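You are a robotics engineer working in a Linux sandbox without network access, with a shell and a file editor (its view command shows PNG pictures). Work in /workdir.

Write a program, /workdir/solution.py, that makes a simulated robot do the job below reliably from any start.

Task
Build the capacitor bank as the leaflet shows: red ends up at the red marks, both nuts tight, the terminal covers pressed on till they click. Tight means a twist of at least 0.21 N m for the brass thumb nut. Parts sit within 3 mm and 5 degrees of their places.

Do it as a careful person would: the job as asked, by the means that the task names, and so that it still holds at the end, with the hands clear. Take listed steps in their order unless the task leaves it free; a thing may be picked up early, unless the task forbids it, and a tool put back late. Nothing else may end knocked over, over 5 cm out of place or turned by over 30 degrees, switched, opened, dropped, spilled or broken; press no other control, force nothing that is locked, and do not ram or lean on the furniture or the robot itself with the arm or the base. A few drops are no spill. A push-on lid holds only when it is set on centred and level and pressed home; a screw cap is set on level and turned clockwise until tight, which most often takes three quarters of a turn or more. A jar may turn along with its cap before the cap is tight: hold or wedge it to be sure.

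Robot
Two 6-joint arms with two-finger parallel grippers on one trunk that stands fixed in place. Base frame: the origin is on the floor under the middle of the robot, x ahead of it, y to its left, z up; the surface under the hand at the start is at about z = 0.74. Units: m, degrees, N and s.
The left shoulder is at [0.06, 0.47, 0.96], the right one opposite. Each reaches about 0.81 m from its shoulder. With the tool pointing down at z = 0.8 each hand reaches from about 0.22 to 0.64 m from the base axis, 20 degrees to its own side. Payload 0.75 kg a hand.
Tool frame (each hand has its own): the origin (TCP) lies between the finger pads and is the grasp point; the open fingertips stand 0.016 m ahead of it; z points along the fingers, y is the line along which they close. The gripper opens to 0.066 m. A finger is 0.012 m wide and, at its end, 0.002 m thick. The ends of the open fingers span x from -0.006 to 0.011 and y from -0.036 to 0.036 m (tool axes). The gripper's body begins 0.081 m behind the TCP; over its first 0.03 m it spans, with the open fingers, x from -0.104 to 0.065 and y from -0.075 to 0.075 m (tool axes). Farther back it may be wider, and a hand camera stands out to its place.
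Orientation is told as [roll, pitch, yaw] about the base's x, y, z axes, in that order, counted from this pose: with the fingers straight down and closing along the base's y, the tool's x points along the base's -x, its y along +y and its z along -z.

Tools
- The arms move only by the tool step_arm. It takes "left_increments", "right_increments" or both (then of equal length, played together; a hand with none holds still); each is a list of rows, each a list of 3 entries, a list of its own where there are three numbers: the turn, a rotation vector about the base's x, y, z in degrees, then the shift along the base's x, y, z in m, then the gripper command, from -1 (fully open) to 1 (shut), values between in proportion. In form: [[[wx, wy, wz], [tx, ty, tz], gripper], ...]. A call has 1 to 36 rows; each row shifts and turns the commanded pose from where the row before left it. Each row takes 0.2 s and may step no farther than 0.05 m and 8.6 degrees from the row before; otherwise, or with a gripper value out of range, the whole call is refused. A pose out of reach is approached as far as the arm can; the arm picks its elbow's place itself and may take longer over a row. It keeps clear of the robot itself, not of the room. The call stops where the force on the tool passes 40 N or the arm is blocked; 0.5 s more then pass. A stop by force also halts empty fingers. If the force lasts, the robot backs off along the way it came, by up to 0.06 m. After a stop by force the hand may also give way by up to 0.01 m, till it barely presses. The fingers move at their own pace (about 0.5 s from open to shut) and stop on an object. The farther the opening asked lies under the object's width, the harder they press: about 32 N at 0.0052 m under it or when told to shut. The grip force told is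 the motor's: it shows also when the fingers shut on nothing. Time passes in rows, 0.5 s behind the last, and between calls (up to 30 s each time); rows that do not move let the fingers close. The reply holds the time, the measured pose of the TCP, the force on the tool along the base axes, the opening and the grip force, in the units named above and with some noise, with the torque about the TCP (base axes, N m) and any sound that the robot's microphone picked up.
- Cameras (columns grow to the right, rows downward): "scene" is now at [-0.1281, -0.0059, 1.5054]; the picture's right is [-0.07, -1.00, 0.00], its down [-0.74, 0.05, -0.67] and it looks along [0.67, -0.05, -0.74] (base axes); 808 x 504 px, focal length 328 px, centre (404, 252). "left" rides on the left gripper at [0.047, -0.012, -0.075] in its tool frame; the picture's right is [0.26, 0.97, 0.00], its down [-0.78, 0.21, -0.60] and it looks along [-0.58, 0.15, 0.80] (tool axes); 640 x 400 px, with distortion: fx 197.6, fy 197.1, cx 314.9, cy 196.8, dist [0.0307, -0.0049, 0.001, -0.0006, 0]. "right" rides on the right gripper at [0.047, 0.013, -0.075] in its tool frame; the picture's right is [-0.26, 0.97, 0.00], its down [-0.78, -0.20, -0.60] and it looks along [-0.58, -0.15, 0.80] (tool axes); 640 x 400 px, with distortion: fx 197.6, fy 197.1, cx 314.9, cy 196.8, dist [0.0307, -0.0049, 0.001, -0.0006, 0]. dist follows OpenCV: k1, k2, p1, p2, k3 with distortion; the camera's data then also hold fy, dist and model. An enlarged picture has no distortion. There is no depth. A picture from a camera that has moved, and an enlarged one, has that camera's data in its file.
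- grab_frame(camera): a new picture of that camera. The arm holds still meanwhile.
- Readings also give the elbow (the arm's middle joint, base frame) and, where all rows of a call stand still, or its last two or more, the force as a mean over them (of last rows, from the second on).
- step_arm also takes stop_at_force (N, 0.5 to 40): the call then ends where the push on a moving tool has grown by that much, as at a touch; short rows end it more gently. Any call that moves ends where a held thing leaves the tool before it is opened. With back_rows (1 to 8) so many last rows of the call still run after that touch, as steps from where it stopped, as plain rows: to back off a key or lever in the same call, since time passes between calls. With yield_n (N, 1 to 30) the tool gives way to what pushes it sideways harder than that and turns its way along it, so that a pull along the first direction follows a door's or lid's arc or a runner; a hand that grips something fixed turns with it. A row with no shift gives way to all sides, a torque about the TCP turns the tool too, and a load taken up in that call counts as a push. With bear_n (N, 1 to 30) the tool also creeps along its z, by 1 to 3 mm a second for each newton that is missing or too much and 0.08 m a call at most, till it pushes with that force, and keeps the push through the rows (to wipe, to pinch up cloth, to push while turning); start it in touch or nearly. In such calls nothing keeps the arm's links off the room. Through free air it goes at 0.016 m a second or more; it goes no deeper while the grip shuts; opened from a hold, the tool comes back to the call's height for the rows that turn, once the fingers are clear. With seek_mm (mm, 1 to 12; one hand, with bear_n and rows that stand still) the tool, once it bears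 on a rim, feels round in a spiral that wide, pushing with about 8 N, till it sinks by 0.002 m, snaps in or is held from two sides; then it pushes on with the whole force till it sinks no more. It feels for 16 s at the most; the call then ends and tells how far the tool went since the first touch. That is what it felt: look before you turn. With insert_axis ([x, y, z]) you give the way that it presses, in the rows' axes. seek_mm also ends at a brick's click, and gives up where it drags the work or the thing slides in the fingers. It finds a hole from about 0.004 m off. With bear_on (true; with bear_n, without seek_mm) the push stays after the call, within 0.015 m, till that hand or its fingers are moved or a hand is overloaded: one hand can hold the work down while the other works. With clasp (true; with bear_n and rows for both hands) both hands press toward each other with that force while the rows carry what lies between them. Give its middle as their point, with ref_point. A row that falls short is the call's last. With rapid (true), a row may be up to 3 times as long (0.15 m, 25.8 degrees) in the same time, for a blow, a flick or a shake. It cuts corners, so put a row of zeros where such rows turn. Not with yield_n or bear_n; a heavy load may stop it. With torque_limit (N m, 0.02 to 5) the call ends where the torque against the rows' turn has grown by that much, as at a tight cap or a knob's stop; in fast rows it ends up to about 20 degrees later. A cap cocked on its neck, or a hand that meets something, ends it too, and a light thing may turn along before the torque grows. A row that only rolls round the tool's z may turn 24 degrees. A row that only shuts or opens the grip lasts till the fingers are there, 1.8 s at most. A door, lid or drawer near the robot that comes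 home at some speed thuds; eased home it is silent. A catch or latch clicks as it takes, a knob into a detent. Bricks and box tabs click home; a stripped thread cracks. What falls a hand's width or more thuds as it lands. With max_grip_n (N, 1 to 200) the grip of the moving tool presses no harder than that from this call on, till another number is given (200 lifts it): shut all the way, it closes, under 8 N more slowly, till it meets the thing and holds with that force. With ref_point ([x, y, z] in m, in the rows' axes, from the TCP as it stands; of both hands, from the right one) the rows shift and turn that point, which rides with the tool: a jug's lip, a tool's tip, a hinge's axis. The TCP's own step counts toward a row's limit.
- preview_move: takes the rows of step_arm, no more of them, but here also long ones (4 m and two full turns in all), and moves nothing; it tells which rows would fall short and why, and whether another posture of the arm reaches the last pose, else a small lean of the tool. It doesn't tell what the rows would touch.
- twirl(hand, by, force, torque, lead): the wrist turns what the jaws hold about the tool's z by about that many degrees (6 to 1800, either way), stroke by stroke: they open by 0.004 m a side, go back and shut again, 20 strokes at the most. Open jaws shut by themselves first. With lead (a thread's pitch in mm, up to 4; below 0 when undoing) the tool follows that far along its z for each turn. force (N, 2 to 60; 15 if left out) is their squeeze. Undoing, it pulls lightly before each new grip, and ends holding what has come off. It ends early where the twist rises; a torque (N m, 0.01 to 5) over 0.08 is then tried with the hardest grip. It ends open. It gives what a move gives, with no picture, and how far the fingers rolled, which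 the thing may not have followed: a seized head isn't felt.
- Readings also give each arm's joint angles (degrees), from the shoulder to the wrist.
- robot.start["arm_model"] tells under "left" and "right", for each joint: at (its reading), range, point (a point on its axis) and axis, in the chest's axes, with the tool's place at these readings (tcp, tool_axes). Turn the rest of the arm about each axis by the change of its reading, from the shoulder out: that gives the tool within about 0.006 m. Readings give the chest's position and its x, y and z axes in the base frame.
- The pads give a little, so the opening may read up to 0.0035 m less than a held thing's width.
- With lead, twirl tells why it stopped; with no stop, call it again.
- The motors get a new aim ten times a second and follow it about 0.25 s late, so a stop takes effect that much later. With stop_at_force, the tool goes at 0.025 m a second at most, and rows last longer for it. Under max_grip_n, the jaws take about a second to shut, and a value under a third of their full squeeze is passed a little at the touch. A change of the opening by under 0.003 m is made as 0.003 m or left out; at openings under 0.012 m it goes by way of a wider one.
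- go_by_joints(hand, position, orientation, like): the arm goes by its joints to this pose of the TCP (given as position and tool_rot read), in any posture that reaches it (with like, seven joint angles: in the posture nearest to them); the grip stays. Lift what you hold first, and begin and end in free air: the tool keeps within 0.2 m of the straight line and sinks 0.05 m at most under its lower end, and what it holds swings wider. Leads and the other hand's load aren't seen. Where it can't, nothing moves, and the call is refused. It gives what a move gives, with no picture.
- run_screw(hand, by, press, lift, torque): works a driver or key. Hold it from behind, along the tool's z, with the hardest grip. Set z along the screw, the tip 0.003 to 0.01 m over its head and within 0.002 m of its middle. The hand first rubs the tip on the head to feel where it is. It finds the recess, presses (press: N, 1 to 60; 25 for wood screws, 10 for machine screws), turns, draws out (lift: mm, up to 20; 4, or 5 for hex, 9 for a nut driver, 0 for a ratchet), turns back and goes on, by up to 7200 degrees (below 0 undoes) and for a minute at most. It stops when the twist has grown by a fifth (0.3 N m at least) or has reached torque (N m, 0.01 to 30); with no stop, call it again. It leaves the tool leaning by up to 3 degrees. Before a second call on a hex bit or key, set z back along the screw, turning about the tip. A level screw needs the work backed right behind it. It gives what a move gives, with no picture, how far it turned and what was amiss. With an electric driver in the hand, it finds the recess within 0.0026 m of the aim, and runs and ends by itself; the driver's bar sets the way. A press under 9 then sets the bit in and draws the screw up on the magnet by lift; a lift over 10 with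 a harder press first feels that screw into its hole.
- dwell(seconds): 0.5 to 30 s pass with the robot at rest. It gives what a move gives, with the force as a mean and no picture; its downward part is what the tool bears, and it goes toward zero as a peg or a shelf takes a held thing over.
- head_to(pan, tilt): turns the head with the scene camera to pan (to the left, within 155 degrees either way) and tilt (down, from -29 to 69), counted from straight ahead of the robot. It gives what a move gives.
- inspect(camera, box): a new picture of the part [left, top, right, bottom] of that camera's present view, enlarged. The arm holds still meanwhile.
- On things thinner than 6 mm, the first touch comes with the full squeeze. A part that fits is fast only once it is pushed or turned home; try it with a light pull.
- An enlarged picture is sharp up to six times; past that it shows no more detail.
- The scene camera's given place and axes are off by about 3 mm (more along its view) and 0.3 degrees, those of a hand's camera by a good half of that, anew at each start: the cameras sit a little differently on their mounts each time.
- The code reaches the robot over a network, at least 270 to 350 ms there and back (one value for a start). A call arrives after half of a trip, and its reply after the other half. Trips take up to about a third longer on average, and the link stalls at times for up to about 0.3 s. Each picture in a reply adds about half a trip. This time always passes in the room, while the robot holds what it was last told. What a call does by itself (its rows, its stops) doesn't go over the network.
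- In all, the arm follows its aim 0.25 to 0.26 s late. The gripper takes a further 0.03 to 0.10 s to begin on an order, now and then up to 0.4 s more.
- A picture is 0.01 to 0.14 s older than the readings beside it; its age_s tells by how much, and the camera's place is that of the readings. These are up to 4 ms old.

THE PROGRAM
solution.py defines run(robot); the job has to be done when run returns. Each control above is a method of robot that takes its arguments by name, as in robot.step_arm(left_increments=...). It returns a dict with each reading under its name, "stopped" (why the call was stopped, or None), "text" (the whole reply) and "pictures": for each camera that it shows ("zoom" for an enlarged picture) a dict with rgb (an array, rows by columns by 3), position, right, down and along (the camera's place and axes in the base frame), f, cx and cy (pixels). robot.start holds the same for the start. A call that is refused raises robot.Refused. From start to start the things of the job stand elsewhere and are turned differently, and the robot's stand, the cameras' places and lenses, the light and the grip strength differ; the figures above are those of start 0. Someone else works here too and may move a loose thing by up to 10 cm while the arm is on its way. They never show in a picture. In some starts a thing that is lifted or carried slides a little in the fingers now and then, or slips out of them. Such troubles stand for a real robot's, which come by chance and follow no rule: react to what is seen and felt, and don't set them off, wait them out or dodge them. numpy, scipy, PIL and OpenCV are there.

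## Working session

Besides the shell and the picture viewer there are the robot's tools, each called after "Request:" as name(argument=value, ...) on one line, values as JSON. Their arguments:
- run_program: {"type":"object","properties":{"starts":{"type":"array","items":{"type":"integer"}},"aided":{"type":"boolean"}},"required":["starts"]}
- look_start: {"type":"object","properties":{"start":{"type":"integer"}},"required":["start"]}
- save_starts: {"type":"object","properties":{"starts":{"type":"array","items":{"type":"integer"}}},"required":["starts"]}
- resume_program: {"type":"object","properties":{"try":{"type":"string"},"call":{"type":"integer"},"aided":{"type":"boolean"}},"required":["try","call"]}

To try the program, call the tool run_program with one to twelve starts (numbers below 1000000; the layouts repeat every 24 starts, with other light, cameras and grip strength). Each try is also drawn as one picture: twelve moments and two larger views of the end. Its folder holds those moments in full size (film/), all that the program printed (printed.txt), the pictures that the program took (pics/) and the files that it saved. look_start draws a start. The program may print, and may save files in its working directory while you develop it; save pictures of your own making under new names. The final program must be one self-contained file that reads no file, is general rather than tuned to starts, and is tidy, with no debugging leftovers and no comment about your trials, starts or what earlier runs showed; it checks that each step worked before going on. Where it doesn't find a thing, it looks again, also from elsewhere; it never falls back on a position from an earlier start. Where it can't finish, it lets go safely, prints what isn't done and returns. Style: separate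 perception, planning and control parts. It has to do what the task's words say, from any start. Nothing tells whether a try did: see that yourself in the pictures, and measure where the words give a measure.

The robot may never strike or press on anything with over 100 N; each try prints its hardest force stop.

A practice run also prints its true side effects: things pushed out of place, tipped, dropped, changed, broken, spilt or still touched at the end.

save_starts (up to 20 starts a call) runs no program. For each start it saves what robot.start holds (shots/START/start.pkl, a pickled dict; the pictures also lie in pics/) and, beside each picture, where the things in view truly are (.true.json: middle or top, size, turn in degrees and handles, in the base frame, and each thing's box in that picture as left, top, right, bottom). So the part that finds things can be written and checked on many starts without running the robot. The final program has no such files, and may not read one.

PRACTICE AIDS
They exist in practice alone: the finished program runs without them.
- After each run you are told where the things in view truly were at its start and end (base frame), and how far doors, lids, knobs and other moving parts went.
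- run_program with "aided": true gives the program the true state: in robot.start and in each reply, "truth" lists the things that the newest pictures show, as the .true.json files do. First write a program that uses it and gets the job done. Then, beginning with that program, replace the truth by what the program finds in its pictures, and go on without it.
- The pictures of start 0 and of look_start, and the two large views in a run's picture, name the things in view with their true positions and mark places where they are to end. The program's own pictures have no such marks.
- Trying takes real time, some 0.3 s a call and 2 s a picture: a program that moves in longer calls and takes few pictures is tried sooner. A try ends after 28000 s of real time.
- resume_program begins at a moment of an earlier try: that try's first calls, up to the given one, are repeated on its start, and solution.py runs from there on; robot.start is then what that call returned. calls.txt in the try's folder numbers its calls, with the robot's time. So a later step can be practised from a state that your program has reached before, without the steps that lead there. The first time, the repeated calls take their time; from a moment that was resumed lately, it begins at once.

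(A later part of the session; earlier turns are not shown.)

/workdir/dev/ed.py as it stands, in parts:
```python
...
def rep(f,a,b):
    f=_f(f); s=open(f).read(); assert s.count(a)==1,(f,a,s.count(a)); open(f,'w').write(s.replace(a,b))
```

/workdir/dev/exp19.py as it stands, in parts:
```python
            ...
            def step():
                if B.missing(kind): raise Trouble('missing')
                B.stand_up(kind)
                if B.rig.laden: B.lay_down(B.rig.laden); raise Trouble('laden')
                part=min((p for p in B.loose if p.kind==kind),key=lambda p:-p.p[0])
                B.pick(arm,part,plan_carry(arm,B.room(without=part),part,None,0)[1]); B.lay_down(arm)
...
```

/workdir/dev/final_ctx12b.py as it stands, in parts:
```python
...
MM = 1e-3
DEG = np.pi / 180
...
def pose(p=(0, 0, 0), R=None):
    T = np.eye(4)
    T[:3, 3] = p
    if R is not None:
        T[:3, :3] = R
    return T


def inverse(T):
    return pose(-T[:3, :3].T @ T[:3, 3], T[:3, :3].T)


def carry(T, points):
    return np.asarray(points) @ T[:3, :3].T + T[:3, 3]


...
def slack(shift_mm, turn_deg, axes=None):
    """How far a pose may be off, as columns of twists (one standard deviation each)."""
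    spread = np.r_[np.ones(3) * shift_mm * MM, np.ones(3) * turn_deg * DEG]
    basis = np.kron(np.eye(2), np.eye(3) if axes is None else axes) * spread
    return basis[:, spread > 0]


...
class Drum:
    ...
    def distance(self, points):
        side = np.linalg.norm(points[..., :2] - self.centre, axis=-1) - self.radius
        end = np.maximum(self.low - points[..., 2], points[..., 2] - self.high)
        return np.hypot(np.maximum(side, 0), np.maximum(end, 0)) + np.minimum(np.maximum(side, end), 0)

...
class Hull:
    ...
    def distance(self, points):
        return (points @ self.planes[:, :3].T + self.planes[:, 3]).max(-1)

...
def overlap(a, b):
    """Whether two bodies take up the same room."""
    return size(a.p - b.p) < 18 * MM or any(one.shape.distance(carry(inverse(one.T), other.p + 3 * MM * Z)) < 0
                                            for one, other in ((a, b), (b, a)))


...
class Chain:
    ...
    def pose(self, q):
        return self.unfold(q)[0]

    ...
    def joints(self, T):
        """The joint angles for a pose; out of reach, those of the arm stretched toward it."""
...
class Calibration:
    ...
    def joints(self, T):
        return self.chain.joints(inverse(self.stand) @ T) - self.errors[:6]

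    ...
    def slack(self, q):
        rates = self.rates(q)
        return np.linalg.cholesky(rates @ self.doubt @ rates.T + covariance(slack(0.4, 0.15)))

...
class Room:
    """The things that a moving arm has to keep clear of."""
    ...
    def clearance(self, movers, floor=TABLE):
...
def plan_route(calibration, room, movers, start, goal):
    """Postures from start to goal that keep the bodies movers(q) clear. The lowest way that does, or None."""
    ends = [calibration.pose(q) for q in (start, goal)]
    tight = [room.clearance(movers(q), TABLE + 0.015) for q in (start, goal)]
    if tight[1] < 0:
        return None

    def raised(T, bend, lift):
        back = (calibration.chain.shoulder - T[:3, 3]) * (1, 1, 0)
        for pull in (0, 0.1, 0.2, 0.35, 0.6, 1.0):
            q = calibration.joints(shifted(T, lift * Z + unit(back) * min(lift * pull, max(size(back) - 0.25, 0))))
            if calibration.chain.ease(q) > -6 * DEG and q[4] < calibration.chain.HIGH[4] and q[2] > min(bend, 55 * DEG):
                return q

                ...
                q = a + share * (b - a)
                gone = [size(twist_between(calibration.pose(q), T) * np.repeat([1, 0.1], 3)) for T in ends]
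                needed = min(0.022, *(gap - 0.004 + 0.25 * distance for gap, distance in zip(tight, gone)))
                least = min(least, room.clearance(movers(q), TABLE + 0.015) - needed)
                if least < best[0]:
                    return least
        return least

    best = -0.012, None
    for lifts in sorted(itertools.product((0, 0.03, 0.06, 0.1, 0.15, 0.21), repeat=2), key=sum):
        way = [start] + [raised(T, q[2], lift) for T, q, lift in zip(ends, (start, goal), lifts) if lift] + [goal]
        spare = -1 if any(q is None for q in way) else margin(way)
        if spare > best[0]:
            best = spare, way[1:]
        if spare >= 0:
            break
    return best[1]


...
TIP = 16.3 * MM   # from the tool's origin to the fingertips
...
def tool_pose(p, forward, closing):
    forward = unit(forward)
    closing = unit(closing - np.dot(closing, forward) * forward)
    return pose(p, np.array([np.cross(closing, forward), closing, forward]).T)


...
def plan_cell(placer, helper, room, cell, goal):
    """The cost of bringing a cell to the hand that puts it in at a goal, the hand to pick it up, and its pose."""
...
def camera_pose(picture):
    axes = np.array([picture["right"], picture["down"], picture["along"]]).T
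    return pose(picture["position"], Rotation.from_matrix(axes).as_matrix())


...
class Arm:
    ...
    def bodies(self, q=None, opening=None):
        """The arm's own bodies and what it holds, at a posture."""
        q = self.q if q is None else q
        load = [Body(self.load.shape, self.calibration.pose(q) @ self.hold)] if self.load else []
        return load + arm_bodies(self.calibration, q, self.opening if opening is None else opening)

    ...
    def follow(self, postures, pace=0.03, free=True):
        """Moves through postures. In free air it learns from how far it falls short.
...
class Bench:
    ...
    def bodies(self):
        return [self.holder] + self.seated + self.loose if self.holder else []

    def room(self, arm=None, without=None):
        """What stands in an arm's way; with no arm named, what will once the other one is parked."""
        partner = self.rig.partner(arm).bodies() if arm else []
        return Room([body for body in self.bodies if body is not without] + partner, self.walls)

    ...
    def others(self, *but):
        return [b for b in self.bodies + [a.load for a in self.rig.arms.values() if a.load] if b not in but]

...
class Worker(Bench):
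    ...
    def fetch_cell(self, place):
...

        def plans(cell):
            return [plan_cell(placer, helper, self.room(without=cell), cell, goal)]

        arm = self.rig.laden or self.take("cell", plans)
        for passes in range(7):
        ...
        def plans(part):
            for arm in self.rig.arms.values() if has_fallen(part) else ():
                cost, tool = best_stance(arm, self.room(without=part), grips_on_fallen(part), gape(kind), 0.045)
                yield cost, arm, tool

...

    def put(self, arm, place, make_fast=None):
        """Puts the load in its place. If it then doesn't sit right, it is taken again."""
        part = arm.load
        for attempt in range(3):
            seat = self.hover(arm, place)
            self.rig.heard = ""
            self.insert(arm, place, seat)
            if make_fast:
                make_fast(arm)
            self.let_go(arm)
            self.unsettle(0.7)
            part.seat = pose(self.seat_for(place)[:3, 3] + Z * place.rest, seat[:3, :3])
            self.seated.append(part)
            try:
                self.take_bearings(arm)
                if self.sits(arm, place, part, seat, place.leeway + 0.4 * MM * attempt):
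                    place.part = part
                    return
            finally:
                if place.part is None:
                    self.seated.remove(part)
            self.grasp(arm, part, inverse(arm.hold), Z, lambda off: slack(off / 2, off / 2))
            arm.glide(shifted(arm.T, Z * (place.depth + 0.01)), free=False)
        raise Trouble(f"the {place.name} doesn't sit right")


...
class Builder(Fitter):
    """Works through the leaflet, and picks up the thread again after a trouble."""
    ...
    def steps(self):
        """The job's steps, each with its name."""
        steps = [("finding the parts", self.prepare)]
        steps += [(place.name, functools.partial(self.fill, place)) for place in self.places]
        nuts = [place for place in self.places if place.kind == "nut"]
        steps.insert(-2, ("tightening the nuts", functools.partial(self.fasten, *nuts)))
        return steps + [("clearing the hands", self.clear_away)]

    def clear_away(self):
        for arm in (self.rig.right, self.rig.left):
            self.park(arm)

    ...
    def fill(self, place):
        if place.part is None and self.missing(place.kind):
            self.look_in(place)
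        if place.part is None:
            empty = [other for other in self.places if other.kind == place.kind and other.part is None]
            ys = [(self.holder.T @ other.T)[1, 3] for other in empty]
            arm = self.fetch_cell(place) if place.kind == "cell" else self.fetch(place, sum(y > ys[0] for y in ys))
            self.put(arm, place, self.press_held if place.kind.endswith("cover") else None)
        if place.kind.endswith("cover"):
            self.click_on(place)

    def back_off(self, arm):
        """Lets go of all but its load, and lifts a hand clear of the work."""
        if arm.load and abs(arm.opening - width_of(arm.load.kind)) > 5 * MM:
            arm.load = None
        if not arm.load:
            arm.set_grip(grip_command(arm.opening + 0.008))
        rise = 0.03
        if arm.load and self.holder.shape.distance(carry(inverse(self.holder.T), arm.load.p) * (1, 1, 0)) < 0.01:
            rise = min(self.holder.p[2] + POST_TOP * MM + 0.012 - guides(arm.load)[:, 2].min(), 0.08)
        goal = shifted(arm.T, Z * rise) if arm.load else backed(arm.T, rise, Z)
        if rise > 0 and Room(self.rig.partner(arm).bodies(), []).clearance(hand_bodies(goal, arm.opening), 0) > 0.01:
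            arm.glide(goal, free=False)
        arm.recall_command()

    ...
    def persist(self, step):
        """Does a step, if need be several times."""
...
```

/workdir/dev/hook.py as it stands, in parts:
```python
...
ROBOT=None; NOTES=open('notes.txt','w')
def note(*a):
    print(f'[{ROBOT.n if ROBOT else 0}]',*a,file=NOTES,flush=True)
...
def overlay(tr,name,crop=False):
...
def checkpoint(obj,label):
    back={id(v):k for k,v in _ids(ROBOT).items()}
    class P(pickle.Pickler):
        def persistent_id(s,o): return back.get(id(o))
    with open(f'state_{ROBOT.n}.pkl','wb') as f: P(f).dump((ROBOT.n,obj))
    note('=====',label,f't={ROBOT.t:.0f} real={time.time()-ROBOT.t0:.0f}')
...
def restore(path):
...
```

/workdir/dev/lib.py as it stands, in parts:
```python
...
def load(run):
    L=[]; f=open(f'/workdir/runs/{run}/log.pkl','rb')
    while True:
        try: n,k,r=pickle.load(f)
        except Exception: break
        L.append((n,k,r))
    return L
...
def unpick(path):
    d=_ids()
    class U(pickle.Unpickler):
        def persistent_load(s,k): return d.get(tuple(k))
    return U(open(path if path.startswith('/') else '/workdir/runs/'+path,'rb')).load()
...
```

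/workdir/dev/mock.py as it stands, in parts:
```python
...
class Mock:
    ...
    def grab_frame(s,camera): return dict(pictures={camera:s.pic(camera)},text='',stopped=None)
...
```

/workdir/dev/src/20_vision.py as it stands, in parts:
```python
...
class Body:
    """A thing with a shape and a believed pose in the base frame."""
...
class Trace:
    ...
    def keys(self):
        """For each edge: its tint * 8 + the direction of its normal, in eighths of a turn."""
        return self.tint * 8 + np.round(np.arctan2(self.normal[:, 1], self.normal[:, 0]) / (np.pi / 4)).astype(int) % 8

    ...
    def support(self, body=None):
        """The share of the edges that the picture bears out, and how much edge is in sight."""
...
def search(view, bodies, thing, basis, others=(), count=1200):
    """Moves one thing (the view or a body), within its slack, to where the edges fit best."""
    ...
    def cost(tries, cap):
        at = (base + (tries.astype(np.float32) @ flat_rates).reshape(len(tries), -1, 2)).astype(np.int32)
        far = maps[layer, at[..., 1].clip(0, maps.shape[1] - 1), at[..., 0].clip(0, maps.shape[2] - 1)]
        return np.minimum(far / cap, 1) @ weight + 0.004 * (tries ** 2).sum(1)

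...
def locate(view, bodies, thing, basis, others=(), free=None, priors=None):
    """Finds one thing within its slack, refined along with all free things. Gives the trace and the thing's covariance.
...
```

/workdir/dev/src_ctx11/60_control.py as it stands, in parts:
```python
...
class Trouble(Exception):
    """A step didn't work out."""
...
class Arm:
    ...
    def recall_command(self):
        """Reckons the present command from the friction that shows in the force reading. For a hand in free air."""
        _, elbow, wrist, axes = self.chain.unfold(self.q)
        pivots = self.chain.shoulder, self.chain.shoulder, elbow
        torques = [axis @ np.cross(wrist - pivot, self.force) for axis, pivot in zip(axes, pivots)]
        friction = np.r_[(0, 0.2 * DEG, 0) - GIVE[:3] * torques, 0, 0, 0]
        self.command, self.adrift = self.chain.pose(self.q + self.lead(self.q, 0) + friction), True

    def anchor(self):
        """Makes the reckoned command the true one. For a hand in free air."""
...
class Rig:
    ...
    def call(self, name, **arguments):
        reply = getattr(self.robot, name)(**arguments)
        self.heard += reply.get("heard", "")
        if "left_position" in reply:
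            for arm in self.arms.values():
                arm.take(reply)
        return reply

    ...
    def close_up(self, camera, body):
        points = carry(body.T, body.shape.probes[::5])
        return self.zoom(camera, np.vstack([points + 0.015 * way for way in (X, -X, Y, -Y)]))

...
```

View /tmp/a.jpg

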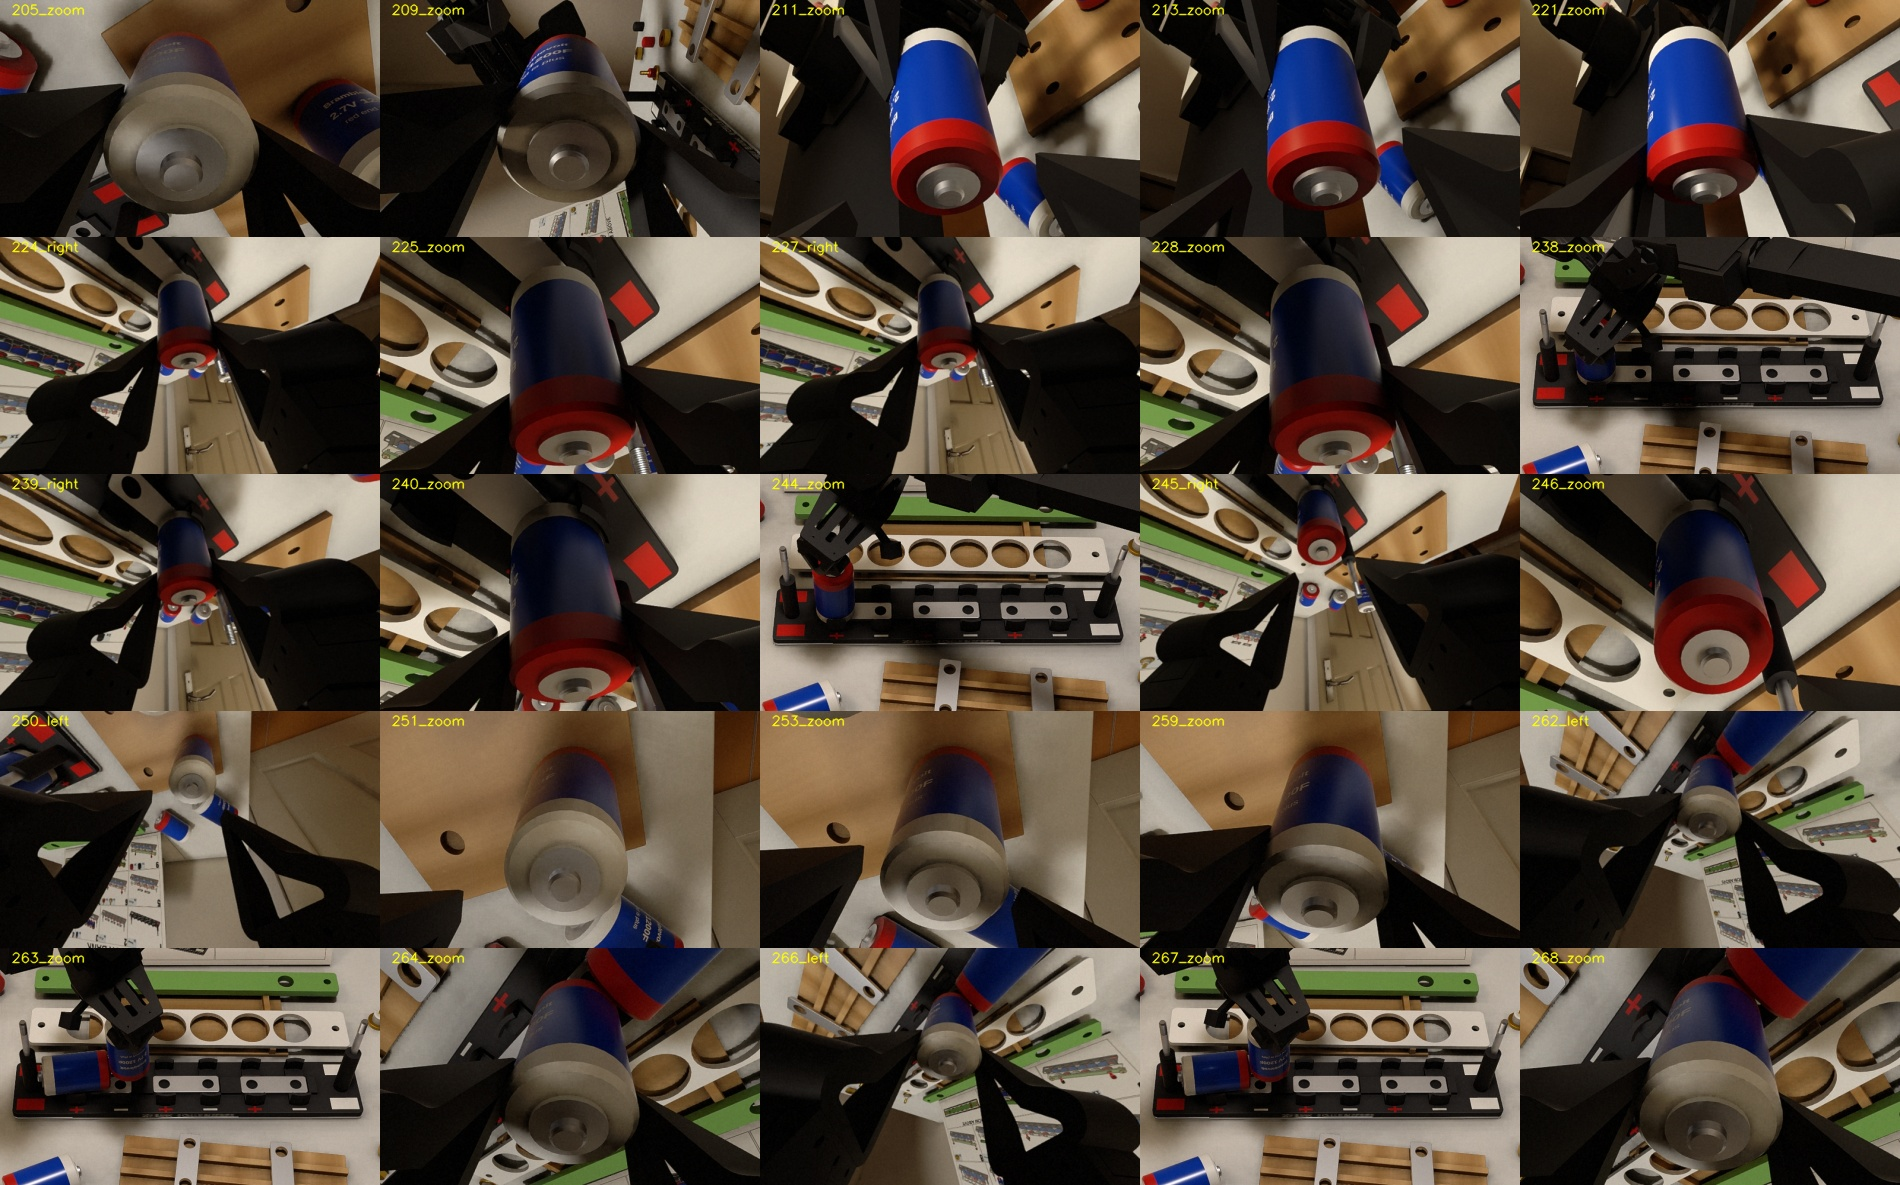

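```bash
cd /workdir/dev; sed -n 26,120p src/60_control.py; python3 sh.py /tmp/a.jpg 2 900 /workdir/runs/044_start76/pics/{244_zoom,245_right,250_left,246_zoom}.png
cat > exp45.py <<'P'
def job(robot):
    B=Builder(robot); S=B.steps()
    for B.number,(name,step) in enumerate(S[:6]):
        checkpoint(B,name); step()
        if name=='cell 1':
            checkpoint(B,'before park'); robot.grab_frame(camera='scene')
    note('===== END',f't={ROBOT.t:.0f} real={time.time()-ROBOT.t0:.0f}')
P
./build.sh exp45.py
```

```text
class Arm:
    """One arm. Its soft joints sag and stick, so each command leads its joint by an amount learnt on the way."""

    def __init__(self, rig, side):
        start = rig.robot.start
        self.rig, self.side, self.aside = rig, side, 1 if side == "left" else -1
        self.chain = Chain(np.array(start["chest position"]) + (0.06, 0.47 * self.aside, 0))
        read = read_pose(start, side)
        self.calibration = Calibration(self.chain, inverse(read) @ camera_pose(start["pictures"][side]))
        self.q, self.grip = self.chain.joints(read), -1.0
        self.load, self.hold = None, None   # the body in the hand and its pose in the tool's frame
        self.trim = np.zeros((2, 6))        # what the leads lack, going backward and forward
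        self.adrift = True                  # whether the command is only reckoned
        self.take(start)
        self.recall_command()

    @property
    def T(self):
        return self.calibration.pose(self.q)

    def take(self, reply):
        self.opening, self.force = reply[self.side + "_grip_width"], np.array(reply[self.side + "_force"])
        self.torque, self.angles = np.array(reply[self.side + "_ft_torque"]), reply[self.side + "_joint angles"]
        self.stands_at(read_pose(reply, self.side))

    def stands_at(self, read):
        self.calibration.travel(size(twist_between(self.chain.pose(self.q), read) * np.repeat([1, 0.2], 3)))
        self.q = self.chain.joints(read)
        if self.load:
            self.load.T = self.T @ self.hold

    def bodies(self, q=None, opening=None):
        """The arm's own bodies and what it holds, at a posture."""
        q = self.q if q is None else q
        load = [Body(self.load.shape, self.calibration.pose(q) @ self.hold)] if self.load else []
        return load + arm_bodies(self.calibration, q, self.opening if opening is None else opening)

    def lead(self, q, heading):
        """The command less the joint angle, for joints that go forward (1), backward (-1) or rest (0)."""
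        _, elbow, wrist, _ = self.chain.unfold(q)
        reach, forearm = (size((wrist - joint)[:2]) for joint in (self.chain.shoulder, elbow))
        sag = np.array([0, -3.1 * reach, -1.5 * forearm, 0, 0, 0]) * DEG
        play = np.array([0.12, 2.3 * reach, 1.4 * forearm, 0.12, 0.2, 0.2]) * DEG
        return sag + play * heading + self.trim.mean(0) + np.diff(self.trim, axis=0)[0] * heading / 2

    def recall_command(self):
        """Reckons the present command from the friction that shows in the force reading. For a hand in free air."""
        _, elbow, wrist, axes = self.chain.unfold(self.q)
        pivots = self.chain.shoulder, self.chain.shoulder, elbow
        torques = [axis @ np.cross(wrist - pivot, self.force) for axis, pivot in zip(axes, pivots)]
        friction = np.r_[(0, 0.2 * DEG, 0) - GIVE[:3] * torques, 0, 0, 0]
        self.command, self.adrift = self.chain.pose(self.q + self.lead(self.q, 0) + friction), True

    def anchor(self):
        """Makes the reckoned command the true one. For a hand in free air."""
        tilt = Rotation.from_matrix(self.command[:3, :3] @ FINGERS_DOWN).as_euler("xyz", degrees=True)
        try:
            self.rig.call("go_by_joints", hand=self.side, position=self.command[:3, 3].tolist(),
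                          orientation=tilt.tolist(), like=list(self.angles))
            self.adrift = False
        except self.rig.robot.Refused:
            note("anchor refused")  #DEV
            self.recall_command()

    def row(self, T):
        """The row that takes the command to a pose, rounded as the robot rounds it."""
        step = twist_between(self.command, T)
        shift, spin = step[:3].round(4), (step[3:] / DEG).round(2)
        self.command = nudged(self.command, np.r_[shift, spin * DEG])
        return [spin.tolist(), shift.tolist(), self.grip]

    def between(self, start, goal, pace):
        """Joint commands from one to another, at most pace metres apart, and closer where the arm is stretched."""
        shares, loads = np.linspace(0, 1, 13), []
        for q in start + shares[:, None] * (goal - start):
            twist, slow = self.chain.rates(q) @ (goal - start), np.interp(q[2] / DEG, (45, 65), (1, 6))
            loads.append(max(size(twist[:3]) / min(pace, 0.009 * slow), size(twist[3:]) / min(pace * 6, 0.13),
                             np.abs(goal - start).max() / 0.2, abs(goal - start)[2] / (1.5 * DEG * slow), 1e-6))
        spent = np.r_[0, np.cumsum(np.maximum(loads[1:], loads[:-1]))] / 12
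        return [start + share * (goal - start)
                for share in np.interp(np.linspace(0, spent[-1], int(spent[-1]) + 2)[1:], spent, shares)]

    def send(self, poses):
        """Commands one pose after another. Tells why the arm stopped short, if it did."""
        for first in range(0, len(poses), 36):
            rows = [self.row(T) for T in poses[first:first + 36]]
            reply = self.rig.call("step_arm", **{self.side + "_increments": rows})
            stopped = reply["stopped"] or f"{self.side} hand out of reach" in reply["text"] and "out of reach"
            if stopped:
                self.command = self.chain.pose(self.q)
                self.adrift = self.rig.partner(self).adrift = True
                return stopped

    def follow(self, postures, pace=0.03, free=True):
```

View /tmp/a.jpg

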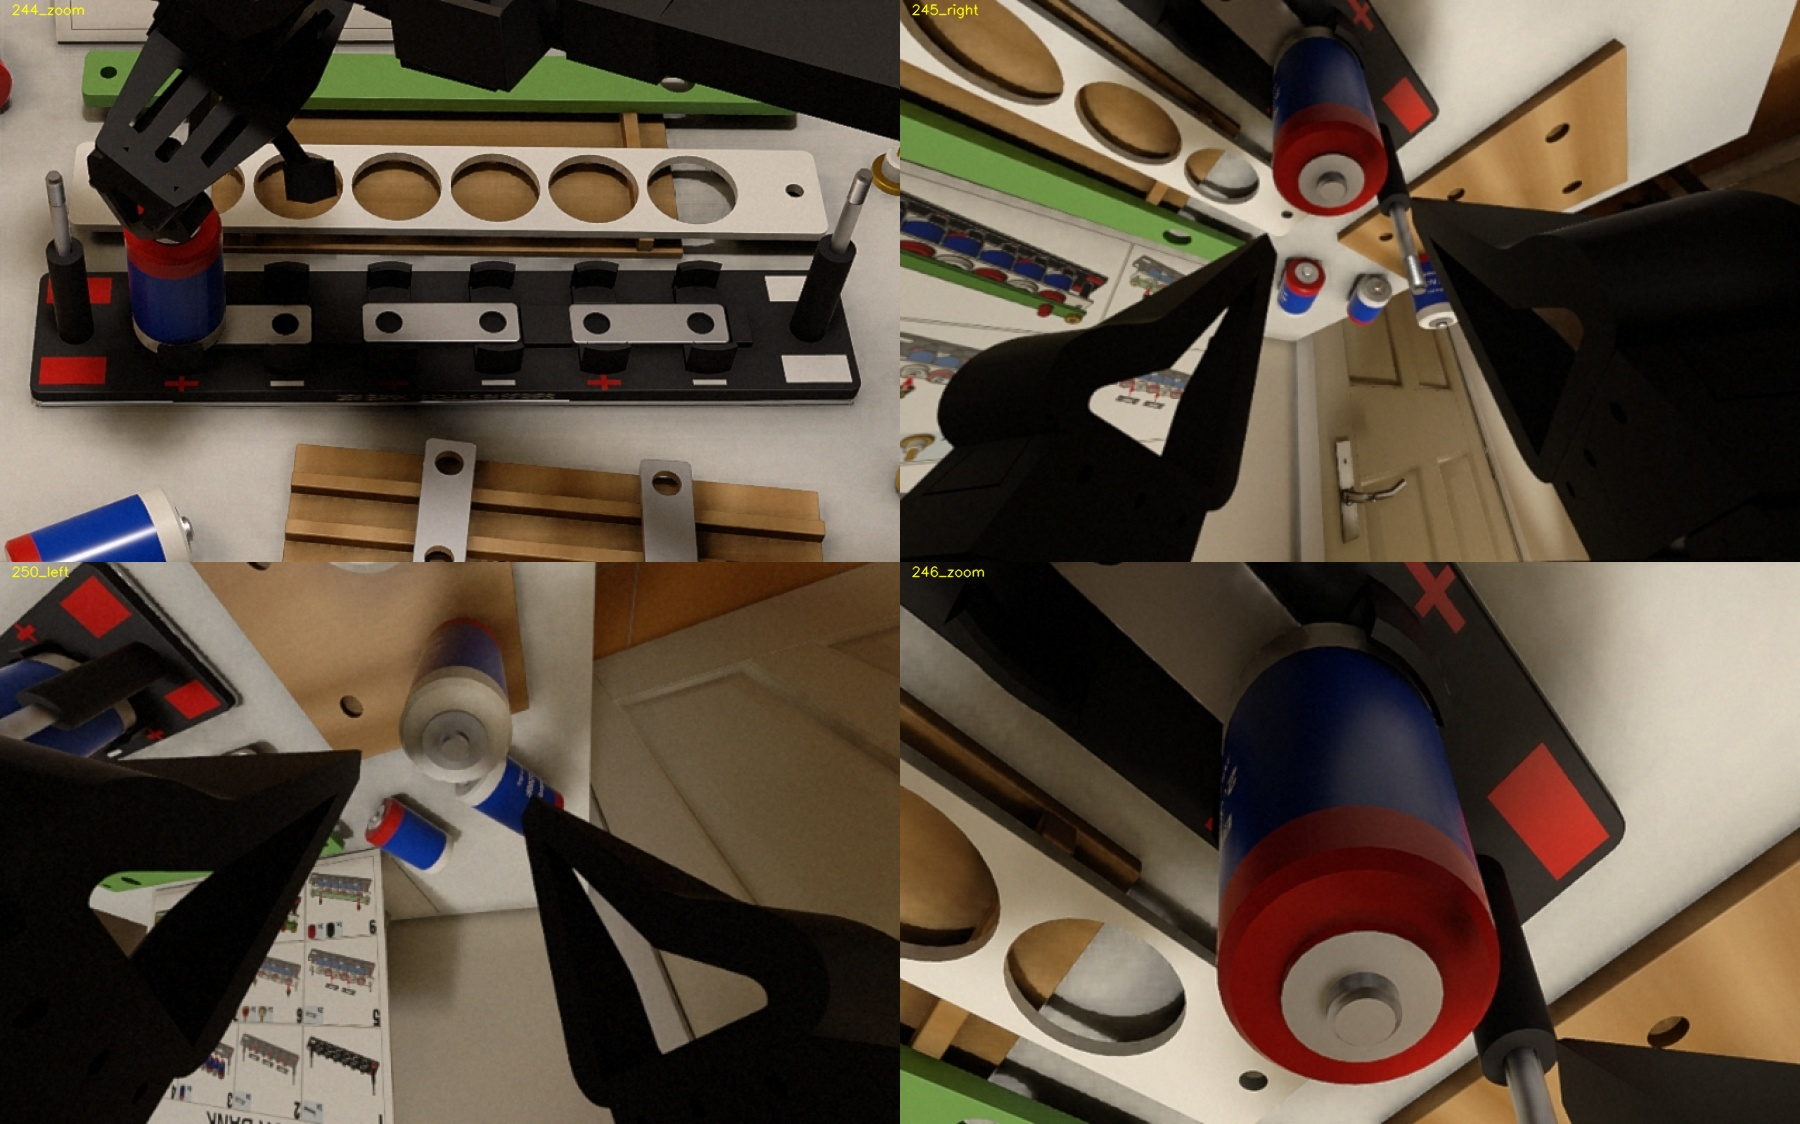

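Request:
run_program(starts=[76])

```text
start 76: the program ran to its end; ended at 498 s after 286 calls; force stops 0; side effects: none; picture: runs/045_start76/film.png
truly, at the start (base frame, m): capacitor cell middle [0.582, 0.287, 0.763], turned -148.0 degrees; capacitor cell middle [0.41, 0.279, 0.792], turned 73.0 degrees; capacitor cell middle [0.609, 0.186, 0.763], turned 116.0 degrees; capacitor cell middle [0.333, 0.204, 0.792], turned 101.0 degrees; capacitor cell middle [0.284, 0.084, 0.763], turned -78.0 degrees; capacitor cell middle [0.486, 0.278, 0.792], turned 129.0 degrees; link bar middle [0.319, -0.023, 0.756], turned -5.0 degrees; link bar middle [0.313, -0.075, 0.756], turned -8.0 degrees; link bar middle [0.307, -0.126, 0.756], turned -6.0 degrees; link bar middle [0.301, -0.178, 0.756], turned -4.0 degrees; link bar middle [0.295, -0.23, 0.756], turned -7.0 degrees; cell spacer middle [0.509, -0.086, 0.759], turned -91.0 degrees; clamp bar middle [0.586, -0.088, 0.761], turned -91.0 degrees; red terminal middle [0.4, -0.329, 0.756], turned -34.0 degrees; white terminal middle [0.534, -0.335, 0.756], turned 95.0 degrees; red terminal cover middle [0.356, -0.385, 0.751], turned -162.0 degrees
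truly, at the end (base frame, m): capacitor cell middle [0.582, 0.287, 0.763], turned -148.0 degrees; capacitor cell middle [0.41, 0.279, 0.792], turned 73.0 degrees; capacitor cell middle [0.609, 0.186, 0.763], turned 116.0 degrees; capacitor cell middle [0.422, 0.051, 0.799], turned 50.0 degrees; capacitor cell middle [0.284, 0.084, 0.763], turned -78.0 degrees; capacitor cell middle [0.421, -0.003, 0.799], turned 105.0 degrees; link bar middle [0.421, 0.024, 0.756], turned 90.0 degrees; link bar middle [0.313, -0.075, 0.756], turned -8.0 degrees; link bar middle [0.42, -0.08, 0.756], turned 90.0 degrees; link bar middle [0.301, -0.178, 0.756], turned -4.0 degrees; link bar middle [0.422, -0.183, 0.756], turned 90.0 degrees; cell spacer middle [0.509, -0.086, 0.759], turned -91.0 degrees; clamp bar middle [0.586, -0.088, 0.761], turned -91.0 degrees; red terminal middle [0.4, -0.329, 0.756], turned -34.0 degrees; white terminal middle [0.534, -0.335, 0.756], turned 95.0 degrees; red terminal cover middle [0.356, -0.385, 0.751], turned -162.0 degrees
```

```bash
cd /workdir/dev; grep -n "=====" ../runs/045_start76/notes.txt; grep -A4 "before park" ../runs/045_start76/notes.txt | cut -c1-150;  grep -B8 "before park" ../runs/045_start76/notes.txt | cut -c1-150; cat ../runs/044_start76/pics/245_right.json | head -c 700; cat > /tmp/route.py <<'P'
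exec(open('/workdir/dev/lib.py').read())
import re
n=int(re.search(r'\[(\d+)\] ===== before park',open('/workdir/runs/045_start76/notes.txt').read()).group(1))
_,B=unpick(f'045_start76/state_{n}.pkl'); arm=B.rig.right; cell=B.seated[-1]
def show(arm):
    print('q',(arm.q/DEG).round(1),'tip',((carry(arm.T,Z*TIP)-cell.p)*1e3).round(1))
    goal=tool_pose((0.24, 0.55 * arm.aside - 0.05, 1.08), -Z, Y); room=B.room(arm)
    route=plan_route(arm.calibration,room,lambda q: arm.bodies(q)[:-1],arm.q,arm.calibration.joints(goal))
    print('route',[(q/DEG).round() for q in route])
    R=Room([cell],[]); R.FAR=0.2
    for s in np.arange(0,0.2,0.015):
        q=arm.q+s*(route[0]-arm.q)
        print(round(s,3),((carry(arm.calibration.pose(q),Z*TIP)-cell.p)*1e3).round(),[round(R.clearance([b],0)*1e3) for b in arm.bodies(q)])
    sent=[]; arm.send=lambda poses: sent.extend(poses)
    q0=arm.q.copy(); print('cmd-q',((arm.chain.joints(arm.command)-q0)/DEG).round(2),'trim',(arm.trim/DEG).round(2)); arm.recall_command=lambda:0
    arm.follow(route,0.04)
    for T in sent[:8]: print('  row',((arm.chain.joints(T)-q0)/DEG).round(1))
show(arm)
j=json.load(open('/workdir/runs/044_start76/pics/245_right.json'))
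j={k:np.array(v) if isinstance(v,list) else v for k,v in j.items()}
try:
    arm.q=arm.chain.joints(camera_pose(j)@inverse(arm.calibration.given_mount)); show(arm)
except Exception as e: print(e,j.keys())
P
python3 /tmp/route.py
```

```text
1:[0] ===== finding the parts t=0 real=0
69:[61] ===== bottom link 1 t=156 real=132
121:[113] ===== bottom link 2 t=226 real=211
171:[163] ===== bottom link 3 t=293 real=287
203:[196] ===== cell 1 t=341 real=339
251:[247] ===== before park t=433 real=436
252:[248] ===== cell 2 t=433 real=437
289:[286] ===== END t=496 real=501
[247] ===== before park t=433 real=436
[248] ===== cell 2 t=433 real=437
[248] take 3.5664310326060495 left [0.49 0.28 0.79]
[249] travel right 1 [ 0.5  0.9 -0.2 -0.3 -0.5  0.1] q [-37.86 -26.8  112.18   3.89  94.89 -38.3 ]
[250] travel left 1 [-0.   0.9  1.8 -0.  -0.1  0.1] q [-23.82  21.    98.94  -1.96  47.45  17.99]
[239]   tracked 1.7 [  0.95 362.76] [-0.1  0.   0.   0.   0.  -0. ] [426.03 -80.22 754.02]
[240] bearings right 0.98 154 [-0.1 -0.3 -0.   0.1  0.1  0. ] sd [0.1 0.2 0.1 0.1 0.1 0.1]
[241] sight right cell 0.87 353 [-0.  0. -0. -0.  0. -0.] sd [0.  0.  0.  0.  0.  0.6]
[241] held at [ 1.   1.6 -0.1 -0.7  0.7  0. ] landing [-0.03  0.74  0.  ]
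[245]   tracked 1.7 [  0.95 411.  ] [ 0.  -0.1  0.   0.   0.   0. ] [426.09 -80.25 754.02]
[246] bearings right 0.90 354 [ 0.1 -0.3  0.2 -0.   0.1 -0.1] sd [0.3 0.4 0.2 0.2 0.1 0.1]
[247] sight right cell 0.89 403 [-0.1  0.2  0.2 -0.  -0.1 -1.2] sd [0.  0.  0.  0.  0.  1.3]
[247] seated at [0.09 1.22 0.18] 0.1
[247] ===== before park t=433 real=436
{"position": [0.3786, -0.0127, 0.927], "right": [-0.7033, 0.6929, 0.159], "down": [0.4583, 0.271, 0.8465], "along": [0.5435, 0.6682, -0.5082], "f": 197.6, "cx": 314.9, "cy": 196.8, "fy": 197.1, "dist": [0.0307, -0.0049, 0.001, -0.0006, 0], "model": "radial", "age_s": 0.018}q [53.  46.9 54.   6.4 55.1 -7.8] tip [ 6.8  8.7 68.3]
route [array([-38., -26., 112.,   4.,  95., -38.])]
0.0 [ 7.  9. 68.] [94, 20, 20, 118, 200]
0.015 [17. -4. 74.] [102, 28, 20, 116, 200]
0.03 [ 26. -16.  79.] [109, 36, 27, 123, 200]
0.045 [ 36. -29.  85.] [116, 46, 34, 138, 200]
0.06 [ 44. -42.  90.] [123, 58, 41, 156, 200]
0.075 [ 53. -55.  95.] [130, 71, 48, 175, 200]
0.09 [ 60. -69. 101.] [137, 85, 58, 193, 200]
0.105 [ 68. -82. 106.] [143, 98, 71, 200, 200]
0.12 [ 74. -96. 111.] [150, 111, 83, 200, 200]
0.135 [  81. -110.  116.] [156, 124, 86, 200, 200]
0.15 [  87. -124.  121.] [161, 137, 91, 200, 200]
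0.165 [  92. -138.  126.] [167, 151, 99, 200, 200]
0.18 [  97. -153.  131.] [173, 164, 108, 200, 200]
0.195 [ 101. -167.  136.] [178, 177, 119, 200, 200]
cmd-q [-0.02 -2.97 -0.3   0.25 -0.27 -0.34] trim [[-0.05 -0.14 -0.05  0.2  -0.3  -0.12]
 [ 0.09 -0.21  0.18  0.2  -0.3  -0.12]]
  row [-2.3 -4.8  1.2  0.2  0.8 -1.1]
  row [-4.7 -6.6  2.7  0.1  1.8 -1.9]
  row [-7.  -8.5  4.2  0.   2.8 -2.7]
  row [-10.  -10.9   6.1  -0.1   4.2  -3.7]
  row [-13.4 -13.5   8.2  -0.2   5.6  -4.8]
  row [-16.8 -16.1  10.4  -0.3   7.1  -5.9]
  row [-20.2 -18.9  12.6  -0.4   8.7  -7.1]
  row [-23.8 -21.6  14.9  -0.5  10.3  -8.3]
q [53.  46.6 55.6  6.9 54.4 -8.3] tip [ 2.8  5.9 61.8]
route [array([-38., -26., 112.,   4.,  95., -38.])]
0.0 [ 3.  6. 62.] [91, 15, 16, 111, 200]
0.015 [13. -6. 67.] [98, 23, 16, 110, 200]
0.03 [ 22. -19.  73.] [106, 31, 23, 118, 200]
0.045 [ 32. -31.  79.] [113, 42, 30, 132, 200]
0.06 [ 40. -44.  84.] [120, 55, 37, 151, 200]
0.075 [ 49. -57.  89.] [127, 69, 45, 169, 200]
0.09 [ 56. -71.  95.] [134, 82, 55, 187, 200]
0.105 [ 64. -84. 100.] [140, 95, 67, 200, 200]
0.12 [ 71. -98. 105.] [146, 108, 81, 200, 200]
0.135 [  77. -112.  111.] [153, 122, 87, 200, 200]
0.15 [  83. -126.  116.] [158, 135, 94, 200, 200]
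0.165 [  88. -140.  121.] [164, 148, 102, 200, 200]
0.18 [  93. -154.  126.] [170, 161, 110, 200, 200]
0.195 [  98. -168.  131.] [175, 174, 119, 200, 200]
cmd-q [-0.04 -2.66 -1.97 -0.19  0.43  0.21] trim [[-0.05 -0.14 -0.05  0.2  -0.3  -0.12]
 [ 0.09 -0.21  0.18  0.2  -0.3  -0.12]]
  row [-0.2 -3.1  0.2  0.1 -0.1 -0.3]
  row [-2.8 -5.2  1.8 -0.   1.1 -1.2]
  row [-5.5 -7.3  3.4 -0.1  2.3 -2.1]
  row [-8.2 -9.4  5.1 -0.2  3.5 -3. ]
  row [-11.5 -12.    7.1  -0.3   5.   -4.1]
  row [-14.8 -14.6   9.2  -0.4   6.5  -5.1]
  row [-18.2 -17.2  11.3  -0.5   8.   -6.3]
  row [-21.6 -19.9  13.4  -0.6   9.5  -7.4]
```

```bash
cd /workdir/dev; grep -n "def credible" -A6 src/20_vision.py; grep -n "def call" -A22 src/60_control.py; PYTHONPATH=. python3 - <<'P'
from ed import *
rep('45','''    """Postures from start to goal that keep the bodies movers(q) clear. The lowest way that does, or None."""
''','''    """Postures from start to goal that keep the bodies movers(q) clear. The lowest way that does, or None.

    A soft arm dips as it swings, so close to things it rather sets out and arrives straight up and down.
    """
''')
rep('45','''    best = -0.012, None
    for lifts in sorted(itertools.product((0, 0.03, 0.06, 0.1, 0.15, 0.21), repeat=2), key=sum):
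''','''    def cost(lifts):
        return sum(lift or float(gap < 0.035) for lift, gap in zip(lifts, tight))

    best = -0.012, None
    for lifts in sorted(itertools.product((0, 0.03, 0.06, 0.1, 0.15, 0.21), repeat=2), key=cost):
''')
rep('25','''    """Whether two bodies take up the same room."""
''','''    """Whether two bodies take up the same room."""
    if b.kind == "holder" and b.shape.distance(carry(inverse(b.T) @ a.T, a.shape.probes)).min() < -5 * MM:
        return True
''')
rep('70','''    def room(self, arm=None, without=None):''','''    def over_holder(self, part):
        return self.holder.shape.distance(carry(inverse(self.holder.T), part.p) * (1, 1, 0)) < 0.01

    def room(self, arm=None, without=None):''')
rep('80','''        if arm.load and self.holder.shape.distance(carry(inverse(self.holder.T), arm.load.p) * (1, 1, 0)) < 0.01:
''','''        if arm.load and self.over_holder(arm.load):
''')
rep('75','''        def plans(cell):
            return [plan_cell(placer, helper, self.room(without=cell), cell, goal)]
''','''        def plans(cell):
            cost, *plan = plan_cell(placer, helper, self.room(without=cell), cell, goal)
            return [(cost - 1000 * self.over_holder(cell), *plan)]   # a cell that has fallen there is in the way
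''')
rep('75','''    def put(self, arm, place, make_fast=None):''','''    def check_standing(self, place):
        """Looks whether a cell has stayed upright as the hand went away."""
        view, cell = self.rig.close_up("scene", self.holder), Body(place.part.shape, place.part.T)
        trace, _ = locate(view, [cell], cell, slack(1.5, 1), self.others(place.part))
        share, in_sight = trace.support()
        note("standing", round(share, 2), round(in_sight)); overlay(trace, "standing")  #DEV
        if share < 0.35 and in_sight > 60:
            self.seated.remove(place.part)
            place.part = None
            raise Trouble(f"{place.name} has fallen over")

    def put(self, arm, place, make_fast=None):''')
rep('80','''            self.put(arm, place, self.press_held if place.kind.endswith("cover") else None)
''','''            self.put(arm, place, self.press_held if place.kind.endswith("cover") else None)
        if place.kind == "cell":
            self.clear_away()
            self.check_standing(place)
''')
P
cat > exp46.py <<'P'
def job(robot):
    B=restore('/workdir/runs/045_start76/state_247.pkl')
    B.rig.call('dwell',seconds=0.5)
    for a in B.rig.arms.values(): a.recall_command(); a.anchor()
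    for name,step in B.steps()[4:7]:
        checkpoint(B,name); B.persist(step)
    note('===== END',f't={ROBOT.t:.0f} real={time.time()-ROBOT.t0:.0f}')
P
./build.sh exp46.py; python3 /tmp/route.py | grep -A12 "^route" | tail -14
```

```text
333:def credible(trace):
334-    """Whether a picture bears out enough of a fit. The more edge is in sight, the smaller a share will do."""
335-    share, in_sight = trace.support()
336-    return in_sight > 10 and share > np.interp(in_sight, (100, 300), (0.56, 0.43))
212:    def call(self, name, **arguments):
213-        reply = getattr(self.robot, name)(**arguments)
214-        self.heard += reply.get("heard", "")
215-        if "left_position" in reply:
216-            for arm in self.arms.values():
217-                arm.take(reply)
218-        return reply
219-
220-    def as_view(self, camera, picture):
221-        arm, white = self.arms.get(camera), self.white.get(camera, (1, 1, 1))
222-        if arm is None:
223-            view = View(picture, self.scene_error @ camera_pose(picture), np.eye(4), white)
224-        else:
225-            view = View(picture, arm.T, arm.calibration.mount, white)
226-        for other in self.arms.values():
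227-            own = arm_bodies(other.calibration, other.q, other.opening)
228-            view.screens += own[1:3] if other is arm else own
229-        return view
230-
231-    def picture(self, camera, box=None):
232-        if box is None:
233-            picture = self.wide[camera] = self.call("grab_frame", camera=camera)["pictures"][camera]
234-        else:
--
route [array([53., 44., 56.,  7., 58., -8.]), array([-38., -26., 112.,   4.,  95., -38.])]
0.0 [ 3.  6. 62.] [91, 15, 16, 111, 200]
0.015 [ 3.  6. 62.] [91, 15, 16, 112, 200]
0.03 [ 3.  6. 63.] [92, 16, 16, 112, 200]
0.045 [ 3.  6. 63.] [92, 16, 17, 113, 200]
0.06 [ 3.  6. 64.] [93, 17, 17, 113, 200]
0.075 [ 3.  6. 64.] [93, 17, 17, 113, 200]
0.09 [ 3.  6. 65.] [93, 17, 17, 114, 200]
0.105 [ 3.  5. 65.] [94, 17, 18, 114, 200]
0.12 [ 2.  5. 65.] [94, 17, 18, 115, 200]
0.135 [ 2.  5. 66.] [95, 18, 19, 115, 200]
0.15 [ 2.  5. 66.] [95, 18, 19, 116, 200]
0.165 [ 2.  5. 67.] [96, 18, 19, 116, 200]
```

Request:
resume_program(try="044_start76", call=216)

```text
start 76: the program ran to its end; ended at 1083 s after 346 calls; force stops 0; side effects: bank cell2 is still touched; bank cell4 is still touched; picture: runs/046_start76/film.png
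truly, at the start (base frame, m): capacitor cell middle [0.582, 0.287, 0.763], turned -148.0 degrees; capacitor cell middle [0.41, 0.279, 0.792], turned 73.0 degrees; capacitor cell middle [0.609, 0.186, 0.763], turned 116.0 degrees; capacitor cell middle [0.333, 0.204, 0.792], turned 101.0 degrees; capacitor cell middle [0.284, 0.084, 0.763], turned -78.0 degrees; capacitor cell middle [0.486, 0.278, 0.792], turned 129.0 degrees; link bar middle [0.319, -0.023, 0.756], turned -5.0 degrees; link bar middle [0.313, -0.075, 0.756], turned -8.0 degrees; link bar middle [0.307, -0.126, 0.756], turned -6.0 degrees; link bar middle [0.301, -0.178, 0.756], turned -4.0 degrees; link bar middle [0.295, -0.23, 0.756], turned -7.0 degrees; cell spacer middle [0.509, -0.086, 0.759], turned -91.0 degrees; clamp bar middle [0.586, -0.088, 0.761], turned -91.0 degrees; red terminal middle [0.4, -0.329, 0.756], turned -34.0 degrees; white terminal middle [0.534, -0.335, 0.756], turned 95.0 degrees; red terminal cover middle [0.356, -0.385, 0.751], turned -162.0 degrees
truly, at the end (base frame, m): capacitor cell middle [0.582, 0.287, 0.763], turned -148.0 degrees; capacitor cell middle [0.402, 0.022, 0.824], turned 23.0 degrees; capacitor cell middle [0.609, 0.186, 0.763], turned 116.0 degrees; capacitor cell middle [0.42, 0.05, 0.782], turned 0.0 degrees; capacitor cell middle [0.284, 0.084, 0.763], turned -78.0 degrees; capacitor cell middle [0.362, -0.044, 0.764], turned -2.0 degrees; link bar middle [0.422, 0.025, 0.756], turned 90.0 degrees; link bar middle [0.297, -0.082, 0.756], turned 1.0 degrees; link bar middle [0.422, -0.078, 0.756], turned 90.0 degrees; link bar middle [0.3, -0.178, 0.756], turned -3.0 degrees; link bar middle [0.421, -0.182, 0.756], turned 90.0 degrees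; cell spacer middle [0.509, -0.086, 0.759], turned -91.0 degrees; clamp bar middle [0.586, -0.088, 0.761], turned -91.0 degrees; red terminal middle [0.4, -0.329, 0.756], turned -34.0 degrees; white terminal middle [0.534, -0.335, 0.756], turned 95.0 degrees; red terminal cover middle [0.356, -0.385, 0.751], turned -162.0 degrees
```

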